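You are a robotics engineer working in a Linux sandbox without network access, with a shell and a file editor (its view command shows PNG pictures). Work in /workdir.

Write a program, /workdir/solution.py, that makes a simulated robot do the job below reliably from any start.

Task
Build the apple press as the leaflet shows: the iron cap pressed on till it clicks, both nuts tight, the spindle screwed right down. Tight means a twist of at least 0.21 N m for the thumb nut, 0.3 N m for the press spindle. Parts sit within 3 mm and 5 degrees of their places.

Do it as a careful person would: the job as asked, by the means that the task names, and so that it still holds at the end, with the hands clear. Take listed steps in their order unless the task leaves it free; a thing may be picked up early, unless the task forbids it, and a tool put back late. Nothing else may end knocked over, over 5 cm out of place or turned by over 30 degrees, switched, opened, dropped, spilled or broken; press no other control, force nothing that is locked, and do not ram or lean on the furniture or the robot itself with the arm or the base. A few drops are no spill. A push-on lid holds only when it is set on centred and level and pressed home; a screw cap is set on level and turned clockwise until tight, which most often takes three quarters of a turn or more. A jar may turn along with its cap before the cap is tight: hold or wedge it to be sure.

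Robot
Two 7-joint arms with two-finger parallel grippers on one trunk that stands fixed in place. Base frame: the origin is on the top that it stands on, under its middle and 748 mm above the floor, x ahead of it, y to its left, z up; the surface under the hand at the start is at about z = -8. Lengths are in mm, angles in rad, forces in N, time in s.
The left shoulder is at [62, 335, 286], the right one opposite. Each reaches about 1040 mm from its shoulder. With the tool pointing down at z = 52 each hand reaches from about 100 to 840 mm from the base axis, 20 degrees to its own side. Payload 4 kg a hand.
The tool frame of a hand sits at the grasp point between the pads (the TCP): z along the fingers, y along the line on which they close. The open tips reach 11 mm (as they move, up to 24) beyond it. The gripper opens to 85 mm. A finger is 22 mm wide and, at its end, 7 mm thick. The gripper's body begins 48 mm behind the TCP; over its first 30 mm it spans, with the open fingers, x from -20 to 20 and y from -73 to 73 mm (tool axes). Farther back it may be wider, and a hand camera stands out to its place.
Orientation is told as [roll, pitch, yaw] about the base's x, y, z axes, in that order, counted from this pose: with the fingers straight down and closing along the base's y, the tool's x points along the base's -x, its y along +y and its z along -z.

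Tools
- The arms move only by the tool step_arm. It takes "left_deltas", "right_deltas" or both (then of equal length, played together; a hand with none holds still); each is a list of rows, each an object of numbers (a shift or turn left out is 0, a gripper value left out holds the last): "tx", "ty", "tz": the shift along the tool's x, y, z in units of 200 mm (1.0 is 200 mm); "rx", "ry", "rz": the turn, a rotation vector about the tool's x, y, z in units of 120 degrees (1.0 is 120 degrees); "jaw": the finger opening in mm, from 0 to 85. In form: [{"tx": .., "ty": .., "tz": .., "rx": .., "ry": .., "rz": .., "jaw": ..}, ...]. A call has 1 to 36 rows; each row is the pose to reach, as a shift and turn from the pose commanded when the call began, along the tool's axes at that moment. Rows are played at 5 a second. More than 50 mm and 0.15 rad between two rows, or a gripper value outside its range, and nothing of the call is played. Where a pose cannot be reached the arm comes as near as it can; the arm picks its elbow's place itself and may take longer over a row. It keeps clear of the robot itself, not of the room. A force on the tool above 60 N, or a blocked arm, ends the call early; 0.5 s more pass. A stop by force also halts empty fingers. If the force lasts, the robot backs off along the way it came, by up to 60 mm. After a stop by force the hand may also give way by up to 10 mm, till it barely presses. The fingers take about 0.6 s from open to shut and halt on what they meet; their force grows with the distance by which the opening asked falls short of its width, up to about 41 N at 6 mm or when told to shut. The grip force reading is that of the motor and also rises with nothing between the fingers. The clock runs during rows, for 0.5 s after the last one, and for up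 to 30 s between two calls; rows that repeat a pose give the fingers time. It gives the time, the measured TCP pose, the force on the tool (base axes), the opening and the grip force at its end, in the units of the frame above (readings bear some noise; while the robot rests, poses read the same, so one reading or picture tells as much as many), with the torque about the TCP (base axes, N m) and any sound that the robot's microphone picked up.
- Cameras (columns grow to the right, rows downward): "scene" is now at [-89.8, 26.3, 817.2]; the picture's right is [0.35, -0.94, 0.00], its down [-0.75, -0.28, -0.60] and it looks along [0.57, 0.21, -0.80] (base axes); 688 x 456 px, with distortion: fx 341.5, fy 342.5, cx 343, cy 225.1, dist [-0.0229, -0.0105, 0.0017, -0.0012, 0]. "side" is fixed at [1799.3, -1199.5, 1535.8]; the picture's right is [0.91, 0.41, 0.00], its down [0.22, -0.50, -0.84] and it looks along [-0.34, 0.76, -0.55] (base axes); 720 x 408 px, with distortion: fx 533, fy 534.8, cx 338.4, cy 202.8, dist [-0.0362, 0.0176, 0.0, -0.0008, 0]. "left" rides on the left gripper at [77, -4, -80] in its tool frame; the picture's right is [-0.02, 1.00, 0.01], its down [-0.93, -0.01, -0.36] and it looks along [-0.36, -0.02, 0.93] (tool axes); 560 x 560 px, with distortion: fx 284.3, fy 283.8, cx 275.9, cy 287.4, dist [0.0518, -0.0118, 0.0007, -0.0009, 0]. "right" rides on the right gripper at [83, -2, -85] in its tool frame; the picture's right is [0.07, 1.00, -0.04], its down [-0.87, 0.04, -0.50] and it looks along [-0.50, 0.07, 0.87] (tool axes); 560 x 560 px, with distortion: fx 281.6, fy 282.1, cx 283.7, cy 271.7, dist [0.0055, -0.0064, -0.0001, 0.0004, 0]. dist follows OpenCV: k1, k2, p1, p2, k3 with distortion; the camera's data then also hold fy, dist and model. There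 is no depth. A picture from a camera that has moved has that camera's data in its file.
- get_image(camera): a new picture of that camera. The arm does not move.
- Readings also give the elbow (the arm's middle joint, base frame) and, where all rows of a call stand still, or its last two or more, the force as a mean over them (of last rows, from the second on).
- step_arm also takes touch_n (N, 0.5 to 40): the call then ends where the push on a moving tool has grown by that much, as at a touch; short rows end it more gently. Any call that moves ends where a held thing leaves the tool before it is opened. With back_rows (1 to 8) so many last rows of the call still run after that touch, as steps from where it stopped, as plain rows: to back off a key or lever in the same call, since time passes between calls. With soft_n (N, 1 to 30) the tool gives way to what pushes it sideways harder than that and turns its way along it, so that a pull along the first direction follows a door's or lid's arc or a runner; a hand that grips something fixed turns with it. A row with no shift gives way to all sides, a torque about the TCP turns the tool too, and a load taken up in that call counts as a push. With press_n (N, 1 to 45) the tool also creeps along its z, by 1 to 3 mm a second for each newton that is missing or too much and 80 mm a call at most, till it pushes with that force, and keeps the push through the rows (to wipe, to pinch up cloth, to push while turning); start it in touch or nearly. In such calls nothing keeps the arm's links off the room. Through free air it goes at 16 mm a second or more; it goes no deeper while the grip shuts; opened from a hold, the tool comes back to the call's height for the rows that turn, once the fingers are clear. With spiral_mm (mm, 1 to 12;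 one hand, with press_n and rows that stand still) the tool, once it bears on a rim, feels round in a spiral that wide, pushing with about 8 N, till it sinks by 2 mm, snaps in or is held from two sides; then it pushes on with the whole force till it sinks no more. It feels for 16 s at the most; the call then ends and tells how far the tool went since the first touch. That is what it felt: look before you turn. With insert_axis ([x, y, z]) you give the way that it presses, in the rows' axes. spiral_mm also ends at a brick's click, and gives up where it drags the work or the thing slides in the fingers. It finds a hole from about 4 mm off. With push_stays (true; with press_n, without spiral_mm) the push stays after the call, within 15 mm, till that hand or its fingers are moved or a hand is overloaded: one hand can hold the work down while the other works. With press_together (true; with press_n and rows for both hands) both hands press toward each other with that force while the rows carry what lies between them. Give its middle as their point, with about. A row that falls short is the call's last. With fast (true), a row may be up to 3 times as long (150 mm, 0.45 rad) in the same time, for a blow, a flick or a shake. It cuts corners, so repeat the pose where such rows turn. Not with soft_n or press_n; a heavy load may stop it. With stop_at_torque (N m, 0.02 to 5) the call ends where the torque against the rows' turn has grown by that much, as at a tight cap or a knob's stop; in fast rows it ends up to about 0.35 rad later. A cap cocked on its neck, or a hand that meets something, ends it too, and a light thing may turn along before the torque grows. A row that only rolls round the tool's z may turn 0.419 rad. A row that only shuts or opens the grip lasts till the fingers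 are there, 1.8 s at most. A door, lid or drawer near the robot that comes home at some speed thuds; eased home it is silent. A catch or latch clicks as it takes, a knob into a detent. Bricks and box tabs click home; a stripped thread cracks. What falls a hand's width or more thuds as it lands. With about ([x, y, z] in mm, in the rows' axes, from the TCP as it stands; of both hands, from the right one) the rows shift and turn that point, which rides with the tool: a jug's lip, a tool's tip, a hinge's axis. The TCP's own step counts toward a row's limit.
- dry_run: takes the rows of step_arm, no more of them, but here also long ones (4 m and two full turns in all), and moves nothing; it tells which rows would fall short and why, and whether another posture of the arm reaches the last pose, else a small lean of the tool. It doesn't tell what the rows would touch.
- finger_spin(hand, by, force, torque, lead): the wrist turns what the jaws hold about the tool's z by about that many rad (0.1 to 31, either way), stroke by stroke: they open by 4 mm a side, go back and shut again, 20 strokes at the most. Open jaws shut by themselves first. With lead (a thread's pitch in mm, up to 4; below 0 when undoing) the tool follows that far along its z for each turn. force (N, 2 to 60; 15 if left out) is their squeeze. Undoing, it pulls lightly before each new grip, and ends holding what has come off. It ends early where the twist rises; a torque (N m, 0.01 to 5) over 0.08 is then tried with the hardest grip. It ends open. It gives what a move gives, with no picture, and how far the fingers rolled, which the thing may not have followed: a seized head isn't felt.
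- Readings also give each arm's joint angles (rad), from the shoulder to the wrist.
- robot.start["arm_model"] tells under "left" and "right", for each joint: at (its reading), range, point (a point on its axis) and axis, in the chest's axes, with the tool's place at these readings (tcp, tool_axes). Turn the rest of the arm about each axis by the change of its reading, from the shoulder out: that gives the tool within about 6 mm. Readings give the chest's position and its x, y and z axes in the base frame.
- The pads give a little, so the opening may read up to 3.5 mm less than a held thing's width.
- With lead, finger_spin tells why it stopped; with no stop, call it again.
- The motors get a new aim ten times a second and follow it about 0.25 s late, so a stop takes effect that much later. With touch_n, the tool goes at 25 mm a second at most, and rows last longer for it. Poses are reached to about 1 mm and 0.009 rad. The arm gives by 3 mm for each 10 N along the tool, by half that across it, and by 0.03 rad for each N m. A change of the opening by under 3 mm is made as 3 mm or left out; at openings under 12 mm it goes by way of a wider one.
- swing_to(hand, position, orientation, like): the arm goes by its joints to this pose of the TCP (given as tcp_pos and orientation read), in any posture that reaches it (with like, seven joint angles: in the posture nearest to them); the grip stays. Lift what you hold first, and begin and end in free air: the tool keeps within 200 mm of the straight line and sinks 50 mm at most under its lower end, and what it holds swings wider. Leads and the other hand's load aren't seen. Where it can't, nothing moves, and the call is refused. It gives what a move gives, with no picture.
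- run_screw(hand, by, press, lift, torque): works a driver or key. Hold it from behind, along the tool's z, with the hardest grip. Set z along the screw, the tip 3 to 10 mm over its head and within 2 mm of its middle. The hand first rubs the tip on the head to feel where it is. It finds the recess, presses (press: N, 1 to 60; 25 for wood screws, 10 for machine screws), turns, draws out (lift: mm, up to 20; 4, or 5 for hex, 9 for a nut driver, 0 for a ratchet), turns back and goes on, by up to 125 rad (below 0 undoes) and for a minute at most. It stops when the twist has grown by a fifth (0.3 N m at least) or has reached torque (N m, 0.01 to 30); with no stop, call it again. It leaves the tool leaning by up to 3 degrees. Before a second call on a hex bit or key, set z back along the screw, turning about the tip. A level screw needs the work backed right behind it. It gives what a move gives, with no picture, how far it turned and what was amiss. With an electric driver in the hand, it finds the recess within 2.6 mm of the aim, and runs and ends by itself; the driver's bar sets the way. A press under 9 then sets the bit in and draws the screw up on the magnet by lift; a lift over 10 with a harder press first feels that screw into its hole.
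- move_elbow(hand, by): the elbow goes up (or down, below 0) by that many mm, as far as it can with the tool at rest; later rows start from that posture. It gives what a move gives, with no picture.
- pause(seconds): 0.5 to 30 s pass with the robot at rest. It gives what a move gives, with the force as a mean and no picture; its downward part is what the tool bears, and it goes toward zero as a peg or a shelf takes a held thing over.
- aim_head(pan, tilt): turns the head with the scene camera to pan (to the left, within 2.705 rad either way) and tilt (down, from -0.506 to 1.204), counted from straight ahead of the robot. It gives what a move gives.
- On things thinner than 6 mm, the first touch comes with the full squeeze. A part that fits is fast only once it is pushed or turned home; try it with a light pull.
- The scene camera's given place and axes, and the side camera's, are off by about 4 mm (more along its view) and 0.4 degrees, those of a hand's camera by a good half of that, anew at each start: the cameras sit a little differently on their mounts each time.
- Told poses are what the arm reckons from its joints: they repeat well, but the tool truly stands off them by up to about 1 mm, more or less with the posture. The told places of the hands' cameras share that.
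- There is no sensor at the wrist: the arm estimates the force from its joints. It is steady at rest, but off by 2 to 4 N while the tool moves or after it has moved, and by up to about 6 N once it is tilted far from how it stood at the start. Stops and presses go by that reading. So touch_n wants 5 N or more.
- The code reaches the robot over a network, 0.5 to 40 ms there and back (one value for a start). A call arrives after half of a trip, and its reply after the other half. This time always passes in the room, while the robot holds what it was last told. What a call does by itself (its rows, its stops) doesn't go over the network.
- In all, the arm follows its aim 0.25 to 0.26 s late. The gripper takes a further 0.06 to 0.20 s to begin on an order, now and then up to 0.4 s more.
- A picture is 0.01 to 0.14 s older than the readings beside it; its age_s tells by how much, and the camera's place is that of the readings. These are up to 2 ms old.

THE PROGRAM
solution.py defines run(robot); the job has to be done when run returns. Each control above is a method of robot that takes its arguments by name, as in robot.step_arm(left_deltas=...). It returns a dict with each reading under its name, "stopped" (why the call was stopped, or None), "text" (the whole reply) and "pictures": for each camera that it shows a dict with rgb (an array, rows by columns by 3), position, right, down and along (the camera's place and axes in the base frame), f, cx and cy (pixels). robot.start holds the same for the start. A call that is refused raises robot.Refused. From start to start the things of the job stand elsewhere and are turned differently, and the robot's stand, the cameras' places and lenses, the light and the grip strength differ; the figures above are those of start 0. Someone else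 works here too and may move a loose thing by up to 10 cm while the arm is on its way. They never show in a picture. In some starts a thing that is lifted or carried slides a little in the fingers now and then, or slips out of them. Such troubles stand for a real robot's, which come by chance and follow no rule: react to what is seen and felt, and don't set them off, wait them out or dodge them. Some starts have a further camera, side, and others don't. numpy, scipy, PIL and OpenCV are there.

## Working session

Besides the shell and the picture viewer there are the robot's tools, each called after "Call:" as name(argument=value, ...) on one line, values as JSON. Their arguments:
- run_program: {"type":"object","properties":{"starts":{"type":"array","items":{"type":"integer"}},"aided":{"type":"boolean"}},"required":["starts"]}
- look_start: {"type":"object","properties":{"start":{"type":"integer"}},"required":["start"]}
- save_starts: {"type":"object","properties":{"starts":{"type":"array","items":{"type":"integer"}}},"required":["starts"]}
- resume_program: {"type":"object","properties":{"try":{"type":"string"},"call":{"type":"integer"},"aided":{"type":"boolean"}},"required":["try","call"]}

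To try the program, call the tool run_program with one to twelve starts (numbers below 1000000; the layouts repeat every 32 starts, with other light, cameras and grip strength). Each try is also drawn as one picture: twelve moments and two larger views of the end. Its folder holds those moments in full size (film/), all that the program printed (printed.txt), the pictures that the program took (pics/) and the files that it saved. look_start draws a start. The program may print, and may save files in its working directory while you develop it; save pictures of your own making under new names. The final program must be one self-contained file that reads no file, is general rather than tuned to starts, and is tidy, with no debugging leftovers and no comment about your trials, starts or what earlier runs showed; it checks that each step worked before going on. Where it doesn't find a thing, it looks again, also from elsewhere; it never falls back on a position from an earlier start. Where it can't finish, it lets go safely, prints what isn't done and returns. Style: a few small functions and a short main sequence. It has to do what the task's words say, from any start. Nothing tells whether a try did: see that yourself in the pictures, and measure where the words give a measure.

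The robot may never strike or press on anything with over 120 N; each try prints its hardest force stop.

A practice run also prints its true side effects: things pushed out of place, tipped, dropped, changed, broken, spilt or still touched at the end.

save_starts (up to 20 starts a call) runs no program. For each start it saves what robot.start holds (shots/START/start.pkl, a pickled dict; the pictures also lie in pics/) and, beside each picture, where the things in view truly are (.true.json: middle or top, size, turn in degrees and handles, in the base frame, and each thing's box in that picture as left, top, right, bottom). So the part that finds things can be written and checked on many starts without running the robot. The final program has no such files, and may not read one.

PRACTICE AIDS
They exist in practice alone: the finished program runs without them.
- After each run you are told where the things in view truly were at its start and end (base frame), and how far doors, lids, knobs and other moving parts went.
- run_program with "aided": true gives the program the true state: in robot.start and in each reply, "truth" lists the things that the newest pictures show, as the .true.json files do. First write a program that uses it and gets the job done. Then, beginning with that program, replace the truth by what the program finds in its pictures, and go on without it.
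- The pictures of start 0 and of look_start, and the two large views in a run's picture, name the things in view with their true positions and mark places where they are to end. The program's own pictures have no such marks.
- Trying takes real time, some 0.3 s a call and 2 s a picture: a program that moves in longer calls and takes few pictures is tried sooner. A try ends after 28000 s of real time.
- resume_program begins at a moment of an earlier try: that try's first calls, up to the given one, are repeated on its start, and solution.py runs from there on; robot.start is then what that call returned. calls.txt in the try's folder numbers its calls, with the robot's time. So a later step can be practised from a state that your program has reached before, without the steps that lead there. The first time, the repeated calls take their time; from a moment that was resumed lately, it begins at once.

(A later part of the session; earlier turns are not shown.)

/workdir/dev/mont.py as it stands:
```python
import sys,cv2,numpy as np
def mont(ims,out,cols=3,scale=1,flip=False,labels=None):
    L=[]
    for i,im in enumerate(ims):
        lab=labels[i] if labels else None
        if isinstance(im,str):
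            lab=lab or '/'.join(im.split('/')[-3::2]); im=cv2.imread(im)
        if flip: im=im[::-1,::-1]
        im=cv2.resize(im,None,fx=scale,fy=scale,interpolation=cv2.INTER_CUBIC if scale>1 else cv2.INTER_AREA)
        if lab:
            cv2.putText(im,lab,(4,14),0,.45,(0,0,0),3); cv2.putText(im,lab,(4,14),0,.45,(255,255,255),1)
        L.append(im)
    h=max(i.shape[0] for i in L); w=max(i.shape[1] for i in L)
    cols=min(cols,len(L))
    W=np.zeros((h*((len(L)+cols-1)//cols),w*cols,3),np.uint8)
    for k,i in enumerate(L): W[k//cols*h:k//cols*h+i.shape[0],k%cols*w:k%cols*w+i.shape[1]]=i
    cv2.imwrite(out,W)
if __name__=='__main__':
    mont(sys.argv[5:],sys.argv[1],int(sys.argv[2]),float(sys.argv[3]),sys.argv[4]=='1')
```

Call:
run_program(starts=[32,33,34,35,36,39])

```text
start 32: the program ran to its end; ended at 1350 s after 759 calls; force stops 0; side effects: none; picture: runs/019_start32/film.png
truly, at the start (base frame, mm): oak stave middle [570.0, -75.0, 59.0], turned 94.0 degrees; oak stave middle [566.0, -31.0, 59.0], turned -85.0 degrees; oak stave middle [562.0, 14.0, 59.0], turned -85.0 degrees; oak stave middle [558.0, 58.0, 59.0], turned -85.0 degrees; oak stave middle [531.0, 115.0, 59.0], turned 94.0 degrees; oak stave middle [469.0, -85.0, 59.0], turned -85.0 degrees; oak stave middle [443.0, -47.0, 59.0], turned 92.0 degrees; oak stave middle [460.0, 4.0, 59.0], turned -87.0 degrees; oak stave middle [456.0, 49.0, 59.0], turned -85.0 degrees; oak stave middle [452.0, 93.0, 59.0], turned -85.0 degrees; drain ring middle [574.0, 477.0, 8.0], turned -161.0 degrees; spout sieve middle [630.0, 398.0, 25.0], turned -84.0 degrees; basket hoop middle [420.0, 459.0, 12.0], turned 169.0 degrees; wooden plunger middle [318.0, 626.0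, 60.0], turned 106.0 degrees; cross beam middle [621.0, -108.0, 14.0], turned -82.0 degrees; iron cap middle [609.0, 551.0, 11.0], turned -56.0 degrees
truly, at the end (base frame, mm): oak stave middle [539.0, 211.0, 86.0], turned 76.0 degrees; oak stave middle [491.0, 170.0, 87.0], turned -176.0 degrees; oak stave middle [514.0, 266.0, 87.0], turned -32.0 degrees; oak stave middle [484.0, 274.0, 87.0], turned 4.0 degrees; oak stave middle [437.0, 236.0, 86.0], turned -104.0 degrees; oak stave middle [522.0, 183.0, 86.0], turned 40.0 degrees; oak stave middle [537.0, 243.0, 86.0], turned 112.0 degrees; oak stave middle [461.0, 179.0, 86.0], turned -32.0 degrees; oak stave middle [440.0, 204.0, 87.0], turned -68.0 degrees; oak stave middle [454.0, 263.0, 87.0], turned -140.0 degrees; drain ring middle [489.0, 224.0, 35.0], turned -180.0 degrees; basket hoop middle [488.0, 222.0, 137.0], turned 113.0 degrees; wooden plunger middle [487.0, 222.0, 96.0], turned 139.0 degrees; cross beam middle [488.0, 223.0, 183.0], turned -104.0 degrees; iron cap middle [487.0, 222.0, 151.0], turned 85.0 degrees; thumb nut middle [466.0, 133.0, 193.0], turned 47.0 degrees
                                                                                                                                                                                                                                                                                                                                                                                                                                                                                                                                                                                                                                                                                                                                                                                                                                                                                                                                                                                                                                                                                                                                                                                                                                                                         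                                                                                                                                                                                                                                                                                                                                                                                                                                                                                                                                                                                                                                                                                                                                                                                                                                                                                                            
SUMMARY [(18, 1, "Failed('the spindle does not sit in its place')", 1266.5), (18, 2, "Failed('no loose spindle is to be seen')", 1307.4), (18, 3, "Failed('stopped in row 11 (left hand): the arm was blocked (hand on something outside); the commanded pose is now the measured one')", 1345.1)] [(544.3, 'heard: snap'), (1345.1, 'stopped in row 11 (left hand): the arm was blocked')] cpu 193 real 2585

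start 33: the program ran to its end; ended at 1254 s after 651 calls; force stops 0; side effects: none; picture: runs/019_start33/film.png
truly, at the start (base frame, mm): oak stave middle [530.0, -80.0, 65.0], turned -90.0 degrees; oak stave middle [510.0, -49.0, 65.0], turned -90.0 degrees; oak stave middle [490.0, 1.0, 65.0], turned -100.0 degrees; oak stave middle [484.0, 46.0, 65.0], turned -89.0 degrees; oak stave middle [510.0, 86.0, 65.0], turned -90.0 degrees; oak stave middle [407.0, -94.0, 65.0], turned 92.0 degrees; oak stave middle [386.0, -38.0, 65.0], turned -91.0 degrees; oak stave middle [427.0, 10.0, 65.0], turned -91.0 degrees; oak stave middle [408.0, 41.0, 65.0], turned -90.0 degrees; oak stave middle [425.0, 93.0, 65.0], turned 84.0 degrees; drain ring middle [614.0, 593.0, 13.0], turned 115.0 degrees; spout sieve middle [619.0, 353.0, 30.0], turned -94.0 degrees; basket hoop middle [390.0, 442.0, 17.0], turned 36.0 degrees; wooden plunger middle [364.0, 596.0, 66.0], turned -49.0 degrees; cross beam middle [606.0, 8.0, 20.0], turned 85.0 degrees; iron cap middle [591.0, 488.0, 16.0], turned -147.0 degrees
truly, at the end (base frame, mm): oak stave middle [490.0, 222.0, 92.0], turned 54.0 degrees; oak stave middle [489.0, 283.0, 92.0], turned 125.0 degrees; oak stave middle [463.0, 303.0, 92.0], turned 161.0 degrees; oak stave middle [404.0, 222.0, 92.0], turned -54.0 degrees; oak stave middle [405.0, 284.0, 92.0], turned -126.0 degrees; oak stave middle [500.0, 253.0, 92.0], turned -90.0 degrees; oak stave middle [463.0, 202.0, 92.0], turned 18.0 degrees; oak stave middle [430.0, 203.0, 92.0], turned 162.0 degrees; oak stave middle [430.0, 303.0, 92.0], turned 18.0 degrees; oak stave middle [394.0, 252.0, 92.0], turned -90.0 degrees; drain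 ring middle [447.0, 252.0, 41.0], turned 116.0 degrees; spout sieve middle [532.0, 252.0, 58.0], turned 89.0 degrees; basket hoop middle [447.0, 253.0, 143.0], turned 18.0 degrees; wooden plunger middle [448.0, 253.0, 102.0], turned -67.0 degrees; cross beam middle [446.0, 253.0, 189.0], turned 90.0 degrees; iron cap middle [448.0, 253.0, 157.0], turned 105.0 degrees
                                                                                                                                                                                                                                                                                                                                                                                                                                                                                                                                                                                                                                                                                                                                                                                                                                                                                                                                                                                                                                                                                                                                                                                                                                                                                                                                                                                                                                                                                                                                                                                                                                                                                                                                                                                                                                                                                                                                                                                                                                                                                                             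                            
SUMMARY [(18, 1, "Failed('the spindle did not come up')", 1048.0), (18, 2, "Failed('stopped in row 6 (left hand): the held thing left the tool; the commanded pose is now the measured one')", 1142.3), (18, 3, "Failed('the spindle does not show in the fingers')", 1232.3)] [(573.4, 'heard: snap'), (1048.0, 'stopped in row 7 (left hand): the held thing left '), (1142.3, 'stopped in row 6 (left hand): the held thing left ')] cpu 200 real 2156

start 34: the program ran to its end; ended at 376 s after 159 calls; force stops 0; side effects: none; picture: runs/019_start34/film.png
truly, at the start (base frame, mm): oak stave middle [761.0, -222.0, 60.0], turned -44.0 degrees; oak stave middle [742.0, -180.0, 60.0], turned -44.0 degrees; oak stave middle [711.0, -150.0, 60.0], turned -44.0 degrees; oak stave middle [673.0, -136.0, 60.0], turned -44.0 degrees; oak stave middle [647.0, -90.0, 60.0], turned -44.0 degrees; oak stave middle [690.0, -292.0, 60.0], turned -54.0 degrees; oak stave middle [673.0, -252.0, 60.0], turned -48.0 degrees; oak stave middle [642.0, -222.0, 60.0], turned -44.0 degrees; oak stave middle [610.0, -192.0, 60.0], turned -42.0 degrees; oak stave middle [578.0, -139.0, 60.0], turned -29.0 degrees; drain ring middle [338.0, 342.0, 10.0], turned -140.0 degrees; spout sieve middle [513.0, 164.0, 26.0], turned -44.0 degrees; basket hoop middle [236.0, 50.0, 14.0], turned 119.0 degrees; wooden plunger middle [147.0, 170.0, 61.0], turned 136.0 degrees; cross beam middle [789.0, -98.0, 16.0], turned -53.0 degrees; iron cap middle [392.0, 175.0, 13.0], turned 110.0 degrees
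truly, at the end (base frame, mm): oak stave middle [761.0, -222.0, 60.0], turned -44.0 degrees; oak stave middle [742.0, -180.0, 60.0], turned -44.0 degrees; oak stave middle [711.0, -150.0, 60.0], turned -44.0 degrees; oak stave middle [673.0, -136.0, 60.0], turned -44.0 degrees; oak stave middle [647.0, -90.0, 60.0], turned -44.0 degrees; oak stave middle [690.0, -292.0, 60.0], turned -54.0 degrees; oak stave middle [673.0, -252.0, 60.0], turned -48.0 degrees; oak stave middle [642.0, -222.0, 60.0], turned -44.0 degrees; oak stave middle [610.0, -192.0, 60.0], turned -42.0 degrees; oak stave middle [578.0, -138.0, 60.0], turned -29.0 degrees; drain ring middle [341.0, 349.0, 10.0], turned -140.0 degrees; spout sieve middle [545.0, 38.0, 53.0], turned 136.0 degrees; basket hoop middle [236.0, 50.0, 14.0], turned 119.0 degrees; wooden plunger middle [147.0, 170.0, 61.0], turned 136.0 degrees; cross beam middle [789.0, -97.0, 16.0], turned -53.0 degrees; iron cap middle [392.0, 175.0, 13.0], turned 110.0 degrees
                                                                                                                                                                                                                                                                                                                                                                                                                                                                                                                                                                                                                                                                                                                                                                                                                                                                                                                                                                                                                                                                                                                                                                                                                                                                                                                                                                                                                           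                                                                                                                                                                                                                                                                                                                                                                                                                                                                                                                                                                                                                                                                                                                                                                                                                                                                                                                                                                   
SUMMARY [(1, 1, "Failed('the fingers missed the ring')", 204.4), (1, 2, "Failed('the fingers missed the ring')", 290.5), (1, 3, "Failed('the fingers missed the ring')", 365.5)] [] cpu 184 real 703

start 35: the program ran to its end; ended at 1537 s after 740 calls; force stops 0; side effects: none; picture: runs/019_start35/film.png
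truly, at the start (base frame, mm): oak stave middle [517.0, -150.0, 61.0], turned -86.0 degrees; oak stave middle [492.0, -114.0, 61.0], turned -71.0 degrees; oak stave middle [530.0, -52.0, 61.0], turned -91.0 degrees; oak stave middle [509.0, -17.0, 61.0], turned -86.0 degrees; oak stave middle [506.0, 27.0, 61.0], turned -86.0 degrees; oak stave middle [417.0, -156.0, 61.0], turned -86.0 degrees; oak stave middle [393.0, -99.0, 61.0], turned -72.0 degrees; oak stave middle [411.0, -68.0, 61.0], turned -86.0 degrees; oak stave middle [385.0, -23.0, 61.0], turned -78.0 degrees; oak stave middle [405.0, 20.0, 61.0], turned -86.0 degrees; drain ring middle [574.0, 401.0, 10.0], turned -49.0 degrees; spout sieve middle [580.0, 308.0, 27.0], turned -86.0 degrees; basket hoop middle [348.0, 432.0, 14.0], turned 118.0 degrees; wooden plunger middle [311.0, 607.0, 56.0], turned -123.0 degrees; cross beam middle [585.0, -139.0, 16.0], turned -108.0 degrees; iron cap middle [585.0, 521.0, 13.0], turned 48.0 degrees
truly, at the end (base frame, mm): oak stave middle [485.0, 189.0, 88.0], turned 94.0 degrees; oak stave middle [473.0, 219.0, 88.0], turned -50.0 degrees; oak stave middle [446.0, 236.0, 88.0], turned 166.0 degrees; oak stave middle [414.0, 233.0, 88.0], turned 22.0 degrees; oak stave middle [389.0, 213.0, 88.0], turned 58.0 degrees; oak stave middle [477.0, 158.0, 88.0], turned -122.0 degrees; oak stave middle [452.0, 137.0, 88.0], turned -158.0 degrees; oak stave middle [420.0, 135.0, 88.0], turned -14.0 degrees; oak stave middle [393.0, 152.0, 88.0], turned -50.0 degrees; oak stave middle [382.0, 182.0, 88.0], turned 94.0 degrees; drain ring middle [434.0, 187.0, 37.0], turned -51.0 degrees; spout sieve middle [518.0, 190.0, 54.0], turned -86.0 degrees; basket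 hoop middle [433.0, 185.0, 138.0], turned 119.0 degrees; wooden plunger middle [434.0, 185.0, 98.0], turned 110.0 degrees; cross beam middle [434.0, 185.0, 184.0], turned 94.0 degrees; iron cap middle [434.0, 185.0, 152.0], turned -27.0 degrees
                                                                                                                                                                                                                                                                                                                                                                                                                                                                                                                                                                                                                                                                                                                                                                                                                                                                                                                                                                                                                                                                                                                                                                                                                                                                                                                                                                                                                                                                                                                                                                                                                                                                                                                                                                                                                                                                                                                                                                                                                                                                   
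SUMMARY [(1, 1, "Failed('the ring does not show in the fingers')", 192.6), (14, 1, "Failed('the fingers missed the cap')", 634.3), (18, 1, "Failed('the spindle is no longer where it was')", 1312.7), (18, 2, "Failed('the spindle does not show in the fingers')", 1425.8), (18, 3, "Failed('the spindle does not show in the fingers')", 1530.1)] [(742.5, 'heard: snap'), (1424.5, 'stopped in row 4 (left hand): the held thing left '), (1528.8, 'stopped in row 4 (left hand): the held thing left ')] cpu 263 real 2675

start 36: the program ran to its end; ended at 661 s after 338 calls; force stops 0; side effects: none; picture: runs/019_start36/film.png
truly, at the start (base frame, mm): oak stave middle [557.0, -236.0, 66.0], turned -93.0 degrees; oak stave middle [534.0, -185.0, 66.0], turned 93.0 degrees; oak stave middle [542.0, -133.0, 66.0], turned -85.0 degrees; oak stave middle [579.0, -94.0, 66.0], turned -93.0 degrees; oak stave middle [543.0, -67.0, 66.0], turned -95.0 degrees; oak stave middle [430.0, -219.0, 66.0], turned -111.0 degrees; oak stave middle [440.0, -178.0, 66.0], turned -83.0 degrees; oak stave middle [459.0, -143.0, 66.0], turned -93.0 degrees; oak stave middle [461.0, -98.0, 66.0], turned -93.0 degrees; oak stave middle [444.0, -57.0, 66.0], turned -103.0 degrees; drain ring middle [614.0, 323.0, 15.0], turned -56.0 degrees; spout sieve middle [655.0, 212.0, 32.0], turned -96.0 degrees; basket hoop middle [474.0, 305.0, 19.0], turned -167.0 degrees; wooden plunger middle [449.0, 533.0, 62.0], turned -23.0 degrees; cross beam middle [679.0, -194.0, 21.0], turned -69.0 degrees; iron cap middle [710.0, 383.0, 18.0], turned 77.0 degrees
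truly, at the end (base frame, mm): oak stave middle [556.0, -237.0, 66.0], turned -93.0 degrees; oak stave middle [523.0, 59.0, 94.0], turned 16.0 degrees; oak stave middle [490.0, 61.0, 94.0], turned -21.0 degrees; oak stave middle [495.0, 160.0, 94.0], turned -165.0 degrees; oak stave middle [468.0, 143.0, 94.0], turned -129.0 degrees; oak stave middle [550.0, 77.0, 94.0], turned 52.0 degrees; oak stave middle [553.0, 139.0, 94.0], turned -56.0 degrees; oak stave middle [527.0, 159.0, 94.0], turned 160.0 degrees; oak stave middle [465.0, 81.0, 94.0], turned -57.0 degrees; oak stave middle [457.0, 112.0, 94.0], turned 87.0 degrees; drain ring middle [510.0, 109.0, 42.0], turned -57.0 degrees; spout sieve middle [594.0, 106.0, 59.0], turned -92.0 degrees; basket hoop middle [474.0, 305.0, 19.0], turned -167.0 degrees; wooden plunger middle [449.0, 534.0, 62.0], turned -23.0 degrees; cross beam middle [679.0, -194.0, 21.0], turned -69.0 degrees; iron cap middle [710.0, 383.0, 18.0], turned 77.0 degrees
                                                                                                                                                                                                                                                                                                                                                                                                                                                                                                                                                                                                                                                                                                                                                                                                                                                                                                                                                                                                                                                                                                                                                                                                                                                                                                                                                                                                                                      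                                                                                                                                                                                                                                                                                                                                                                                                                                                                                                                                                                                                                                                                                                                                                                                                                                                                                                                                                                
SUMMARY [(11, 1, "Failed('no free way for the arm')", 449.2), (11, 2, "Failed('no free way for the arm')", 541.9), (11, 3, "Failed('no free way for the arm')", 646.4)] [] cpu 218 real 1049

start 39: the program ran to its end; ended at 754 s after 424 calls; force stops 0; side effects: none; picture: runs/019_start39/film.png
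truly, at the start (base frame, mm): oak stave middle [564.0, -105.0, 61.0], turned -86.0 degrees; oak stave middle [561.0, -60.0, 61.0], turned 92.0 degrees; oak stave middle [558.0, -15.0, 61.0], turned -86.0 degrees; oak stave middle [529.0, 17.0, 61.0], turned -106.0 degrees; oak stave middle [552.0, 75.0, 61.0], turned -86.0 degrees; oak stave middle [445.0, -108.0, 61.0], turned -84.0 degrees; oak stave middle [434.0, -54.0, 61.0], turned -82.0 degrees; oak stave middle [480.0, -5.0, 61.0], turned -84.0 degrees; oak stave middle [453.0, 23.0, 61.0], turned -86.0 degrees; oak stave middle [450.0, 68.0, 61.0], turned -86.0 degrees; drain ring middle [634.0, 456.0, 10.0], turned 158.0 degrees; spout sieve middle [638.0, 363.0, 27.0], turned -92.0 degrees; basket hoop middle [298.0, 490.0, 10.0], turned -4.0 degrees; wooden plunger middle [396.0, 668.0, 56.0], turned 75.0 degrees; cross beam middle [644.0, -26.0, 16.0], turned -99.0 degrees; iron cap middle [579.0, 610.0, 13.0], turned 0.0 degrees
truly, at the end (base frame, mm): oak stave middle [518.0, 271.0, 89.0], turned 130.0 degrees; oak stave middle [497.0, 188.0, 89.0], turned -158.0 degrees; oak stave middle [465.0, 186.0, 89.0], turned 166.0 degrees; oak stave middle [458.0, 286.0, 89.0], turned 22.0 degrees; oak stave middle [434.0, 265.0, 89.0], turned -121.0 degrees; oak stave middle [531.0, 240.0, 89.0], turned 94.0 degrees; oak stave middle [491.0, 288.0, 89.0], turned -14.0 degrees; oak stave middle [523.0, 209.0, 89.0], turned -122.0 degrees; oak stave middle [437.0, 204.0, 89.0], turned 130.0 degrees; oak stave middle [426.0, 233.0, 89.0], turned 94.0 degrees; drain ring middle [477.0, 238.0, 37.0], turned 32.0 degrees; spout sieve middle [563.0, 242.0, 54.0], turned -87.0 degrees; basket hoop middle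 [478.0, 236.0, 139.0], turned 52.0 degrees; wooden plunger middle [479.0, 237.0, 98.0], turned 23.0 degrees; cross beam middle [479.0, 236.0, 186.0], turned -86.0 degrees; iron cap middle [479.0, 237.0, 153.0], turned -37.0 degrees
                                                                                                                                                                                                                                                                                                                                                                                                                                                                                                                                                                                                                                                                                                                                                                                                                                                                                                                                                                                                                                                                                                                                                                                                                                                                                                                                                                                                                                                                                                                                                                                                                                                                                                                                                                                                                                                                                                                                                                                                                                                                                                                                                                                                                                                       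                                                     
SUMMARY [(11, 1, "Failed('the stave is no longer where it was')", 467.9), (16, 1, "Failed('the fingers missed the nut')", 660.8), (16, 2, "Failed('no free way for the arm')", 703.4), (16, 3, "Failed('no free way for the arm')", 746.8)] [(623.7, 'heard: snap')] cpu 145 real 1119
```

```bash
cd /workdir; cat > dev/lg.sh <<'E'
#!/bin/bash
# lg.sh RUN PATTERN [lines]
grep -m1 -A${3:-40} -- "$2" /workdir/runs/$1/printed.txt | sed 's/  */ /g; s/; the commanded pose[^]]*//; s/\[ /[/g; s/ \]/]/g' | cut -c1-${4:-260} | grep -v '^ *$'
E
chmod +x dev/lg.sh; dev/lg.sh 019_start32 "== spindle" 60 700
```

```text
== spindle left 25 60 3 False
 pregrasp [-0.2 0.32 -0.23 0.15 1.06 0.18] (0.43, 101)
1057.5 at [0.66 0.11 0.22 -0.23 -0.27 0.24] f [0.2 2. 1.1] t [-0.44 0.14 0.1] o 28.3 0.1 []
1058.4 shut 11.2 [0.76 0.11 0.22 -0.23 -0.27 0.24] f [0.3 2.1 1.5] t [-0.47 0.13 0.11] o 11.3 40.5 []
 hold [0.09 0.05 0.33 -0.01 -0.31 0.02] 0.37 0.37
 host [0.05 -0.02 -0.11 0. 0. 0.02] (0.66, 184)
 down [0.43 0.08 -2.36 0.1 0.06 0.13] [2.2 0.7 1.5]
 studied [508.7 582.7 3.04 0.24 0.18 40.94] (0.5, 319)
== spindle left 0 0 0 True
 pregrasp [0.5 -0.39 -0.02 -0.25 -0.33 -0.22] (0.57, 102)
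1097.6 at [0.63 -0.45 -0.44 0.28 -0.11 -0.23] f [-0.2 0.4 1.8] t [-0.25 -0.04 0.03] o 38.4 0.0 []
1098.7 shut 21.2 [0.83 -0.55 -0.04 0.24 -0.15 -0.23] f [0.2 0.3 2.] t [-0.23 0. 0.] o 21.2 41.0 []
 hold [0.06 -0.21 -0.51 0. -1.43 -0.07] 0.52 0.52
 host [-0.01 0.38 -0.09 0. 0. -0.17] (0.62, 850)
 down [0.35 -0.22 21.91 -0.23 0.11 -0.07] [-0.6 0.8 0.8]
1114.7 stroke 2.86 19.6 f [2.3 -2.1 1.] t [-0.19 0.05 0.21] o 21.2 40.4 []
 stands [0.1 0. 18.83 -0.09 0. -177.55] [-0.1 0. -0.78 -0. -0.06 0.32] (0.65, 100)
1128.9 stroke 2.86 16.6 f [1.6 -0.8 3.2] t [-0.37 0.13 -0.02] o 21.2 40.9 []
 stands [0.07 0.22 16.42 -0.09 0.04 2.34] [0.07 0.22 -0.2 -0.09 0.04 0.03] (0.63, 102)
1146.8 stroke 2.85 13.9 f [-0.9 0.3 3.2] t [-0.27 -0.06 0.13] o 21.2 40.6 []
 stands [0.05 -0. 13.77 -0.05 0. -178.02] [-0.05 0. -0.16 -0. -0.03 -0.08] (0.64, 100)
1160.8 stroke 2.86 11.5 f [2.2 -0.4 2.4] t [-0.2 -0.26 0.17] o 21.2 41.0 []
 stands [0.04 0. 11.74 -0. 0.03 1.94] [0.04 0. 0.27 -0. 0.03 -0.13] (0.63, 102)
1177.8 stroke 2.83 9.5 f [0.2 -0.2 4.6] t [-0.42 0.16 0.11] o 21.2 41.2 []
 stands [0.08 0.12 9.03 -0.07 -0.08 -177.15] [-0.08 -0.12 -0.51 0.05 -0.05 0.21] (0.65, 100)
1191.8 stroke 2.85 6.7 f [0.1 1.1 0.3] t [-0.45 -0.04 0.13] o 21.2 41.0 []
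 stands [0.05 0.16 6.69 -0.06 0.04 2.25] [0.06 0.15 -0.04 -0.06 0.04 0.11] (0.64, 102)
1205.8 stroke 2.85 4.4 f [-0.7 1.3 4.9] t [-0.45 -0.04 0.03] o 21.2 41.4 []
 stands [0.07 0.13 3.93 -0.06 -0.08 -177.85] [-0.07 -0.13 -0.46 0.05 -0.04 -0.22] (0.65, 100)
1221.0 stroke 2.14 1.7 f [0.3 0.6 1.1] t [-0.34 0.02 -0.03] o 21.2 40.9 []
0.03 0.12 0.17 0.06 0.11 -0.01 stands [0. 0.13 2.16 -0.05 0.02 2.62] [0.01 0.13 0.93 -0.05 0.02 0.43] (0.64, 101)
-0.11 0.11 0.11 0.10 0.02 0.14 0.07 0.10 0.11 0.16 0.13 0.10 0.04 0.31 0.22 0.26 0.37 0.39 0.32 0.38 0.47 0.42 0.37 0.22 0.53 0.56 seated [0.26 0.34 0.14 0.13 -0.16 0.26] (0.35, 98)
 seated [0.34 0.49 0.47 0.33 -0.32 0.28] (0.33, 205)
 seated [0.76 0.52 0.46 0.4 -0.59 0.37] (0.33, 323)
!! MISHAP 18 1 Failed('the spindle does not sit in its place') 1266.5 []
 gone spindle 0.38 [475.1 262.86 219.82]
!! MISHAP 18 2 Failed('no loose spindle is to be seen') 1307.4 []
 ** 1345.1 stopped in row 11 (left hand): the arm was blocked (hand on something outside)
!! MISHAP 18 3 Failed('stopped in row 11 (left hand): the arm was blocked (hand on something outside)]
Not done: spindle (stopped in row 11 (left hand): the arm was blocked (hand on something outside)
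SUMMARY [(18, 1, "Failed('the spindle does not sit in its place')", 1266.5), (18, 2, "Failed('no loose spindle is to be seen')", 1307.4), (18, 3, "Failed('stopped in row 11 (left hand): the arm was blocked (hand on something outside)] [(544.3, 'heard: snap'), (1345.1, 'stopped in row 11 (left hand): the arm was blocked')] cpu 193 real 2585
```

```bash
cd /workdir && for r in 33 35; do dev/lg.sh 019_start$r "== spindle" 40 | grep -v SUMM; echo; done; dev/lg.sh 019_start35 "press spotted" 30
```

```text
== spindle left 6 90 7 False
 pregrasp [1.29 -1.28 -1.01 -1.25 -0.66 -0.54] (0.46, 137)
1045.4 at [-0.12 -0.12 0.1 0.07 0.18 -0.05] f [-1.2 0.6 0.7] t [-0.05 -0.27 0.13] o 28.4 0.0 []
1046.3 shut 11.2 [-0.02 -0.02 0.9 0.07 0.18 -0.05] f [0.2 0.9 0.2] t [-0.1 -0.23 0.06] o 10.4 38.5 []
 ** 1048.0 stopped in row 7 (left hand): the held thing left the tool
1048.0 lift f [-0.1 0.2 0.] t [-0.03 0.01 -0.12] o 0.0 27.5 ['stopped in row 7 (left hand): the held thing left the tool]
!! MISHAP 18 1 Failed('the spindle did not come up') 1048.0 ['stopped in row 7 (left hand): the held thing left the tool]
 gone spindle 0.35 [523.52 598.33 20.2]
 found spindle 0.35 [559. 548. 17. 38. -104. -112.]
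== spindle left 5 90 7 False
 elbow 57 6
 pregrasp [2.71 -0.36 -0.08 -0.37 -1.56 -0.69] (0.47, 143)
1137.4 at [0.5 0.28 0.09 0.17 -0.04 0.02] f [1.3 -0.3 1.4] t [-0.11 0.09 0.06] o 28.1 0.1 []
1138.7 shut 11.2 [0.2 0.18 0.49 0.3 -0.02 0.01] f [0.6 -0.2 1.5] t [-0.15 0.01 0.01] o 10.4 39.1 []
 ** 1142.3 stopped in row 6 (left hand): the held thing left the tool
!! MISHAP 18 2 Failed('stopped in row 6 (left hand): the held thing left the tool]
 gone spindle 0.08 [522.89 595.85 20.43]
 found spindle 0.41 [578. 485. 17. 16. -110. -111.]
== spindle left 29 60 3 False
 pregrasp [-0.85 -0.19 -0.53 -0.39 -0.55 0.02] (0.43, 101)
1220.4 at [-0.35 -0.34 0.16 -0.06 0.22 -0.39] f [1.4 -0.7 3.] t [0.31 0.01 -0.03] o 28.1 0.0 []
1221.5 shut 11.2 [-0.45 -0.44 0.36 -0.09 0.15 -0.31] f [1.2 -1.1 3.8] t [0.34 0.04 -0.08] o 11.2 38.9 []
 hold [-2.5 0.03 3.31 -0.01 -3.17 0.03] 0.32 0.27
!! MISHAP 18 3 Failed('the spindle does not show in the fingers') 1232.3 []
 hold [-2.94 -0.07 3.32 0.01 -3.39 -0.02] 0.36 0.31
 host [-0.07 0.12 -0.11 -0. -0.02 -0.] (0.46, 67)
 down [-0.18 -2.48 -0.32 -0.1 0.1 -0.38] [2.8 -0.9 2.]
Not done: spindle (the spindle does not show in the fingers).

== spindle left 11 90 6 False
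 pregrasp [-0.48 -0.97 1.88 -0.81 0.5 1.09] (0.26, 133)
!! MISHAP 18 1 Failed('the spindle is no longer where it was') 1312.7 []
 gone spindle 0.22 [504.8 562.28 9.7]
 found spindle 0.37 [561. 540. 10. 60. -78. -92.]
== spindle left 12 75 3 False
 pregrasp [-0.69 -0.82 -0.26 -0.76 -0.2 0.12] (0.54, 141)
1396.7 at [-0.55 -0.14 -0.1 0.14 -0. -0.1] f [-0.6 1.5 0.5] t [-0.27 -0.13 0.15] o 27.6 0.0 []
1397.8 shut 11.1 [-0.75 0.56 0.7 0.14 -0. -0.1] f [-1.3 0.7 0.3] t [-0.2 -0.26 0.09] o 11.3 31.9 []
 hold [0.47 -0.26 3.05 0.05 -3.84 0.03] 0.57 0.28
 host [-0.26 0.23 0.13 0. 0. -0.17] (0.3, 182)
 down [0.4 0.08 26.61 -0.17 0.37 -0.12] [0.4 1.5 1.4]
 ** 1424.5 stopped in row 4 (left hand): the held thing left the tool
1424.5 spiral f [-0.5 0.8 2.2] t [0.11 0.15 -0.31] o 0.0 25.5 ['the left tool went since the first touch: [-0.9, 3.2, -4.6]', 'stopped in row 4 (left hand): the held thing left the tool]
 down [1.48 3.96 21.53 0. 0.04 0.37]
 hold [0.24 -0.05 0.44 0. -0.27 -0.04] 0.11 0.11
!! MISHAP 18 2 Failed('the spindle does not show in the fingers') 1425.8 []
 gone spindle 0.05 [504.51 562.27 15.96]
 found spindle 0.38 [496. 523. 10. 79. 33. 23.]
== spindle left 13 75 3 False
 pregrasp [0.6 -0.62 -0.87 -0.77 0.16 0.96] (0.57, 141)
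1504.6 at [0.18 0.23 0.01 0.1 0.13 -0.12] f [-0.3 1. 2.2] t [-0.19 -0.17 0.19] o 28.1 0.0 []
1505.7 shut 11.1 [0.18 0.13 0.21 0.1 0.13 0.4] f [0.7 1.8 2.] t [-0.26 -0.06 0.17] o 11.3 31.4 []
 hold [-0.17 -0.32 5.61 0.08 -3.35 -0.04] 0.56 0.14
 host [0.19 0.3 0.24 0. 0. -0.17] (0.33, 185)
 down [0.36 0.07 25.3 -0.38 0.15 -0.27] [-0.7 0.6 3.1]
 ** 1528.8 stopped in row 4 (left hand): the held thing left the tool
1528.8 spiral f [1.4 -0.7 2.1] t [-0.07 0.18 -0.36] o 0.0 25.5 ['the left tool went since the first touch: [3.1, -0.2, -4.7]', 'stopped in row 4 (left hand): the held thing left the tool]
 down [3.89 -0.57 20.22 0.02 0.16 0.76]
 hold [-0.19 -0.08 0.13 0.01 0.02 -0.06] 0.17 0.17
!! MISHAP 18 3 Failed('the spindle does not show in the fingers') 1530.1 []
Not done: spindle (the spindle does not show in the fingers).

 press spotted 0.76
 seen z 5.5
 press [432.08 186.01 5.67 0. 0. 3.63] 0.962 [-2.79 0.71 1.78 0.08 0.08 0.25] [0.4 1.25 2.31 0.03 -0.13 -0.19] (0.78, 5126) (0.53, 3616)
 115.6 travel off [495.76 505.72 -98.3 2.53 -19.8 71.43] f [-0.4 0.4 -0.5] t [0.1 -0.16 0.19] o 85.1 0.0 []
 elbow 58 6
 found hoop 0.61 [347. 430. 5. -0. 1. 4.]
 found beam 0.54 [585. -140. 7. -1. -0. 71.]
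 found ring 0.65 [573. 400. 6. 0. -1. 4.]
 found plunger 0.52 [311. 597. -1. -9. -0. 6.]
 found stave 0.5 [506. 26. 7. 0. 0. 94.]
 found stave 0.49 [530. -53. 6. 0. -0. 90.]
 found stave 0.48 [405. 19. 7. 0. 0. 94.]
 found stave 0.48 [394. -101. 6. -1. -0. 107.]
 found stave 0.45 [385. -25. 7. 0. 0. 102.]
 found cap 0.68 [584. 519. 4. -2. 4. 4.]
 found nut 0.61 [571. 135. 6. 1. 3. 4.]
 found nut 0.5 [568. 218. 6. -0. -3. 4.]
 found spindle 0.36 [560. 542. 9. 61. -78. -93.]
 found sieve 0.46 [578. 309. 6. 3. -3. 94.]
== sieve left 4 0 0 True
 pregrasp [0.81 -0.36 -0.05 -0.03 0. -0.36] (0.58, 54)
 166.6 at [-0.74 -0.25 0.37 -0.15 0. -0.24] f [0.5 0.9 -0.5] t [-0.23 0.05 0.18] o 20.7 0.0 []
 167.5 shut 3.8 [-0.24 -0.35 0.37 0.31 -0.08 -0.14] f [0.9 -0.4 0.9] t [-0.14 -0.16 0.22] o 3.9 28.1 []
 hold [0.01 -0.04 0.06 0.03 -4.25 0.04] 0.62 0.53
 host [0.23 -0.07 0.1 0. 0. 0.] (0.89, 597)
 down [-0.07 -0.1 0.13 -0.26 0.24 -0.1] [-1.8 1. 4.4]
 seated [-0.07 -0.17 0.09 -0.28 0.05 -0.53] (0.62, 52)
== ring left 1 0 1 True
 pregrasp [-0.29 0.45 -0.04 -0.08 0.16 -0.03] (0.74, 146)
 185.9 at [-0.61 0.34 -0.5 -0.22 -0.38 0.12] f [0.6 1.9 0.3] t [-0.3 0.03 -0.05] o 0.0 26.4 []
 187.0 shut 0.0 [0.49 0.44 2.9 -0.22 -0.44 0.12] f [0.3 1.1 3.9] t [-0.31 -0.02 -0.04] o 18.9 0.3 []
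```

```bash
cd /workdir && dev/lg.sh 019_start35 " 187.0 shut" 12; dev/lg.sh 019_start35 "== cap" 16; echo; dev/lg.sh 019_start34 "== ring" 10;  echo; grep -B3 -A8 "MISHAP 11 1" runs/019_start39/printed.txt | sed 's/  */ /g';  dev/lg.sh 019_start39 "== nut" 12 | grep -v SUMM; echo; grep -B2 -A6 "MISHAP 11 1" runs/019_start36/printed.txt | sed 's/  */ /g' | cut -c1-200; grep -h "^ *press \[" runs/019*/printed.txt | sed 's/  */ /g'; grep -c "travel off" runs/019*/printed.txt
```

```text
 187.0 shut 0.0 [0.49 0.44 2.9 -0.22 -0.44 0.12] f [0.3 1.1 3.9] t [-0.31 -0.02 -0.04] o 18.9 0.3 []
 hold [4.26 0.19 5.73 -0.02 -4.14 0.01] 0.22 0.14
!! MISHAP 1 1 Failed('the ring does not show in the fingers') 192.6 []
 hold [3.77 -0.01 6.42 -0. -3.04 -0.] 0.12 0.1
 gone spindle 0.4 [504.11 563.09 14.36]
 found spindle 0.4 [561. 541. 10. 61. -79. -92.]
== ring left 1 0 1 True
 pregrasp [0.03 1.07 -0.17 0.01 -0.13 0.06] (0.75, 147)
 280.2 at [0.31 -0.32 -0.43 -0.09 -0. 0.32] f [-0.6 0.7 -0.9] t [-0.19 0.03 0.13] o 0.0 25.8 []
 281.5 shut 0.0 [0.31 -0.32 -0.63 -0.09 -0. 0.32] f [-0.6 0.8 -1.1] t [-0.2 0.03 0.12] o 18.9 0.0 []
 hold [-0.11 0.12 -0.53 0.03 0.49 -0.] 0.88 0.88
 host [-0. 0.51 -0.27 0. 0. 0.14] (0.81, 268)
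 down [0.86 0.24 -2.44 0.14 -0.38 0.01] [0.1 0.2 2.9]
== cap left 6 0 1 True
 pregrasp [0.69 -0.75 -0.04 0.11 0.02 -0.44] (0.69, 74)
 631.7 at [0.38 -0.11 -0.27 -0.1 0.06 0.46] f [1.1 0. 1.4] t [0.08 0.14 0.07] o 51.5 0.0 []
 633.0 shut 34.5 [0.28 -0.11 -0.17 -0.1 0.06 0.46] f [1.2 0. 1.4] t [0.09 0.14 0.08] o 0.0 24.1 []
!! MISHAP 14 1 Failed('the fingers missed the cap') 634.3 []
 gone cap 0.02 [588.44 518.2 10.67]
 gone spindle 0.37 [503.93 563.21 14.1]
 found cap 0.7 [532. 486. 5. -4. 1. 3.]
 found spindle 0.39 [562. 542. 2. 65. -78. -94.]
== cap left 4 0 1 True
 pregrasp [-0.13 0.47 -0.04 0.13 -0. -0.15] (0.69, 73)
 718.0 at [0.34 -0.69 0.1 -0.43 0.22 -0.15] f [1. 0.9 1.1] t [-0.03 0.13 0.15] o 51.3 0.0 []
 719.6 shut 34.5 [0.44 -0.49 0.2 -0.43 0.22 -0.15] f [1. 1.1 1.1] t [-0.05 0.12 0.15] o 34.7 31.7 []
 hold [-0.47 -0.08 0.01 0.02 -0.05 0.] 0.54 0.54
 host [-0.04 0.03 -0.3 0. 0. -0.02] (0.63, 743)
 down [0.5 0.12 1.17 0.02 0.22 0.1] [1.8 0.7 0.4]
 ** 742.5 heard: snap

== ring right 0 0 6 False
 pregrasp [0.06 -0.3 -0.07 0.06 -0.02 -0.01] (0.86, 162)
 201.4 at [-0.37 -0.05 -0.83 0.13 0.03 0.06] f [-0.3 -0.8 0.5] t [0.16 0.02 0.01] o 44.0 0.1 []
 203.3 shut 26.6 [-0.57 0.15 -1.43 0.13 0.03 0.06] f [0. -0.2 0.9] t [0.08 0.07 0.08] o 0.0 13.1 []
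!! MISHAP 1 1 Failed('the fingers missed the ring') 204.4 []
 gone spindle 0.35 [258.85 229. 14.89]
 found spindle 0.35 [203. 206. 10. 48. 84. 83.]
== ring right 0 0 6 False
 pregrasp [-0.1 -0.41 0.06 -0.01 -0.11 0.03] (0.87, 163)
 288.1 at [-0.43 0.46 -0.49 -0.35 0.15 -0.1] f [-0.4 0.1 1.] t [0.06 -0.05 -0.03] o 43.5 0.1 []
 289.2 shut 26.6 [-0.23 0.76 -0.09 -0.16 -0.39 -0.1] f [0.8 1. 0.4] t [-0.08 0.08 -0.07] o 0.0 16.6 []

 seated [ 0.07 -0.63 0.23 -0.17 -0.18 0.55] (0.71, 75)
== stave left 0 0 0 True
 pregrasp [-0.6 -0.48 -0. 0.05 -0.01 -0.78] (0.27, 111)
!! MISHAP 11 1 Failed('the stave is no longer where it was') 467.9 []
 gone plunger 0.31 [398.99 659.95 23.34]
 gone stave 0.08 [470.19 -7.3 60.32]
 found plunger 0.52 [397. 660. -1. -8. -0. 4.]
 found stave 0.57 [ 445. -109. 5. -0. 0. 97.]
== stave left 0 0 0 True
 pregrasp [-0.05 -0.12 0.01 -0.1 -0.05 -0.03] (0.65, 111)
 522.8 at [-0.39 -0.96 0.88 0.17 -0.04 0.01] f [-1. -0.5 0. ] t [ 0.01 -0.25 -0.01] o 26.0 0.0 []
 523.9 shut 8.8 [-0.39 -0.96 0.68 0.17 -0.04 0.01] f [-1.4 -0.5 0.2] t [ 0.01 -0.3 -0.03] o 8.8 36.9 []
== nut left 1 0 0 True
 pregrasp [-0.08 0.2 -0.03 -0.01 -0.02 -0.01] (0.56, 89)
 658.6 at [0.46 0.62 0.18 0.14 -0.17 0.08] f [-1.5 0.2 -0.2] t [-0.12 -0.28 0.14] o 46.0 0.0 []
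 659.7 shut 28.3 [0.06 0.02 0.98 0.17 -0.06 0.08] f [-1.4 0.3 -1.3] t [-0.12 -0.26 0.07] o 0.0 30.1 []
!! MISHAP 16 1 Failed('the fingers missed the nut') 660.8 []
 gone nut 0.01 [633.25 160.86 11.06]
 found nut 0.61 [577. 120. 5. -2. -0. 4.]
== nut left 2 0 0 True
!! MISHAP 16 2 Failed('no free way for the arm') 703.4 []
== nut left 1 0 0 True
!! MISHAP 16 3 Failed('no free way for the arm') 746.8 []
Not done: nut, spindle (no free way for the arm).

 446.4 at [ 0.25 -0.89 0.95 -0.02 -0.32 0.03] f [ 0.1 -0.4 -1.8] t [0. 0.08 0.01] o 25.7 0.1 []
 447.3 shut 8.7 [ 0.35 -0.99 1.05 -0.02 -0.32 0.03] f [ 0.2 -0.2 -1.7] t [-0.02 0.06 0.01] o 8.9 33.8 []
!! MISHAP 11 1 Failed('no free way for the arm') 449.2 []
 hold [ 1.53 -0.16 0.26 0.14 -0.39 -0.24] 0.79 0.74
 host [0.05 1.64 0.73 0. 0. 0.02] (0.54, 439)
 down [ 0.72 0.08 -0.15 -0.06 -0.01 0.19] [-0.4 0.9 4.1]
 gone spindle 0.28 [556.4 471.52 19.28]
== stave right 0 0 0 True
 pregrasp [ 0.71 1.15 -0.02 0.04 0.02 0.53] (0.68, 95)
 press [475. 262.01 3.54 0. 0. 5.23] 0.971 [-0.92 -1.75 3.63 -0.25 -0.08 -0.02] [-2.41 -1.27 2.55 -0.23 -0.01 -0.05] (0.79, 5324) (0.82, 3300)
 press [446.95 252.77 8.93 0. 0. -0.19] 0.974 [-0.64 -0.25 -0.83 -0.3 -0.08 0.37] [ 0.26 0.23 -1.77 0.15 0.01 0.21] (0.76, 5017) (0.72, 3426)
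 press [487.44 -22.34 5.89 0. 0. 46.34] 0.951 [ 3.99 1.19 5.47 -0.04 0.16 0.18] [-0.12 -1.58 -0.31 0.01 0.2 -0.14] (0.83, 5265) (0.71, 3146)
 press [432.08 186.01 5.67 0. 0. 3.63] 0.962 [-2.79 0.71 1.78 0.08 0.08 0.25] [ 0.4 1.25 2.31 0.03 -0.13 -0.19] (0.78, 5126) (0.53, 3616)
 press [509.52 109.76 10.91 0. 0. -2.48] 0.969 [ 0.65 -1.05 0.66 -0.09 0.09 -0.31] [ 0.96 0.39 -0.73 -0.03 0.2 -0.07] (0.78, 5170) (0.6, 3586)
 press [478.37 236.72 4.77 0. 0. 3.68] 0.976 [ 1.85 1.3 -1.9 0.03 0.1 -0.05] [ 2.99 -2.56 1.65 -0.03 0.24 0.09] (0.83, 5111) (0.72, 3513)
runs/019_start32/printed.txt:0
runs/019_start33/printed.txt:0
runs/019_start34/printed.txt:1
runs/019_start35/printed.txt:2
runs/019_start36/printed.txt:4
runs/019_start39/printed.txt:0
```

```bash
cd /workdir && ls runs/019_start35/pics/*.png | tail -34 | sed 's/.*\///' | tr '\n' ' '; grep -h "travel off" runs/019*/printed.txt | sed 's/  */ /g' | cut -c1-230; cat > dev/crop.py <<'E'
import sys,cv2
sys.path.insert(0,'/workdir/dev')
from mont import mont
import glob
run=sys.argv[1]; x0,y0,x1,y1=map(int,sys.argv[2].split(',')); k=float(sys.argv[3])
fs=[glob.glob(f'/workdir/runs/{run}/pics/{int(n):03d}_*.png')[0] for n in sys.argv[4:]]
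mont([cv2.imread(f)[y0:y1,x0:x1] for f in fs],'/workdir/view/a.png',4,k,labels=[f.split('/')[-1] for f in fs])
E
```

```text
611_left.png 620_left.png 629_left.png 676_left.png 686_left.png 688_left.png 691_left.png 695_left.png 697_left.png 699_left.png 701_left.png 703_left.png 705_left.png 707_left.png 709_left.png 711_left.png 713_left.png 718_left.png 729_left.png 736_left.png 743_left.png 746_left.png 748_left.png 750_left.png 752_left.png 756_left.png 758_left.png 760_left.png 763_left.png 765_left.png 767_left.png 770_left.png 782_left.png 789_left.png  12.3 travel off [-2.04 1.22 -3.3 0.33 -0.04 -0.31] f [ 0.3 -0.8 0.1] t [ 0.13 0.18 -0.09] o 85.3 0.1 []
 115.6 travel off [495.76 505.72 -98.3 2.53 -19.8 71.43] f [-0.4 0.4 -0.5] t [ 0.1 -0.16 0.19] o 85.1 0.0 []
 785.5 travel off [-3.44 0.32 -4.9 0.23 0.08 -0.33] f [-0.6 2.6 -1.1] t [-0.22 0.01 0.11] o 45.5 0.1 []
 152.1 travel off [72.86 6.62 -7.3 -1.04 -1.82 8.58] f [-0.2 0.5 -0.5] t [-0.18 -0.02 0.02] o 85.2 0.0 []
 378.0 travel off [ 3.96 -1.78 -1. -0.11 -0.17 0.51] f [ 0.9 0. -0.3] t [-0.01 0.23 -0.03] o 25.7 0.0 []
 436.5 travel off [ 2.46 1.68 2.8 0.1 0.14 -0.19] f [ 0.2 -1. 0.3] t [ 0.09 -0.2 0.11] o 25.7 0.0 []
 590.3 travel off [501.56 422.02 -77.8 -1.71 -19.65 66.44] f [ 0.5 1.5 -1.1] t [-0.33 0.04 -0.13] o 85.2 0.0 []
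```

```bash
cd /workdir && python3 dev/crop.py 019_start35 130,200,430,500 1.1 688 718 729 782
```

```text
(no output)
```

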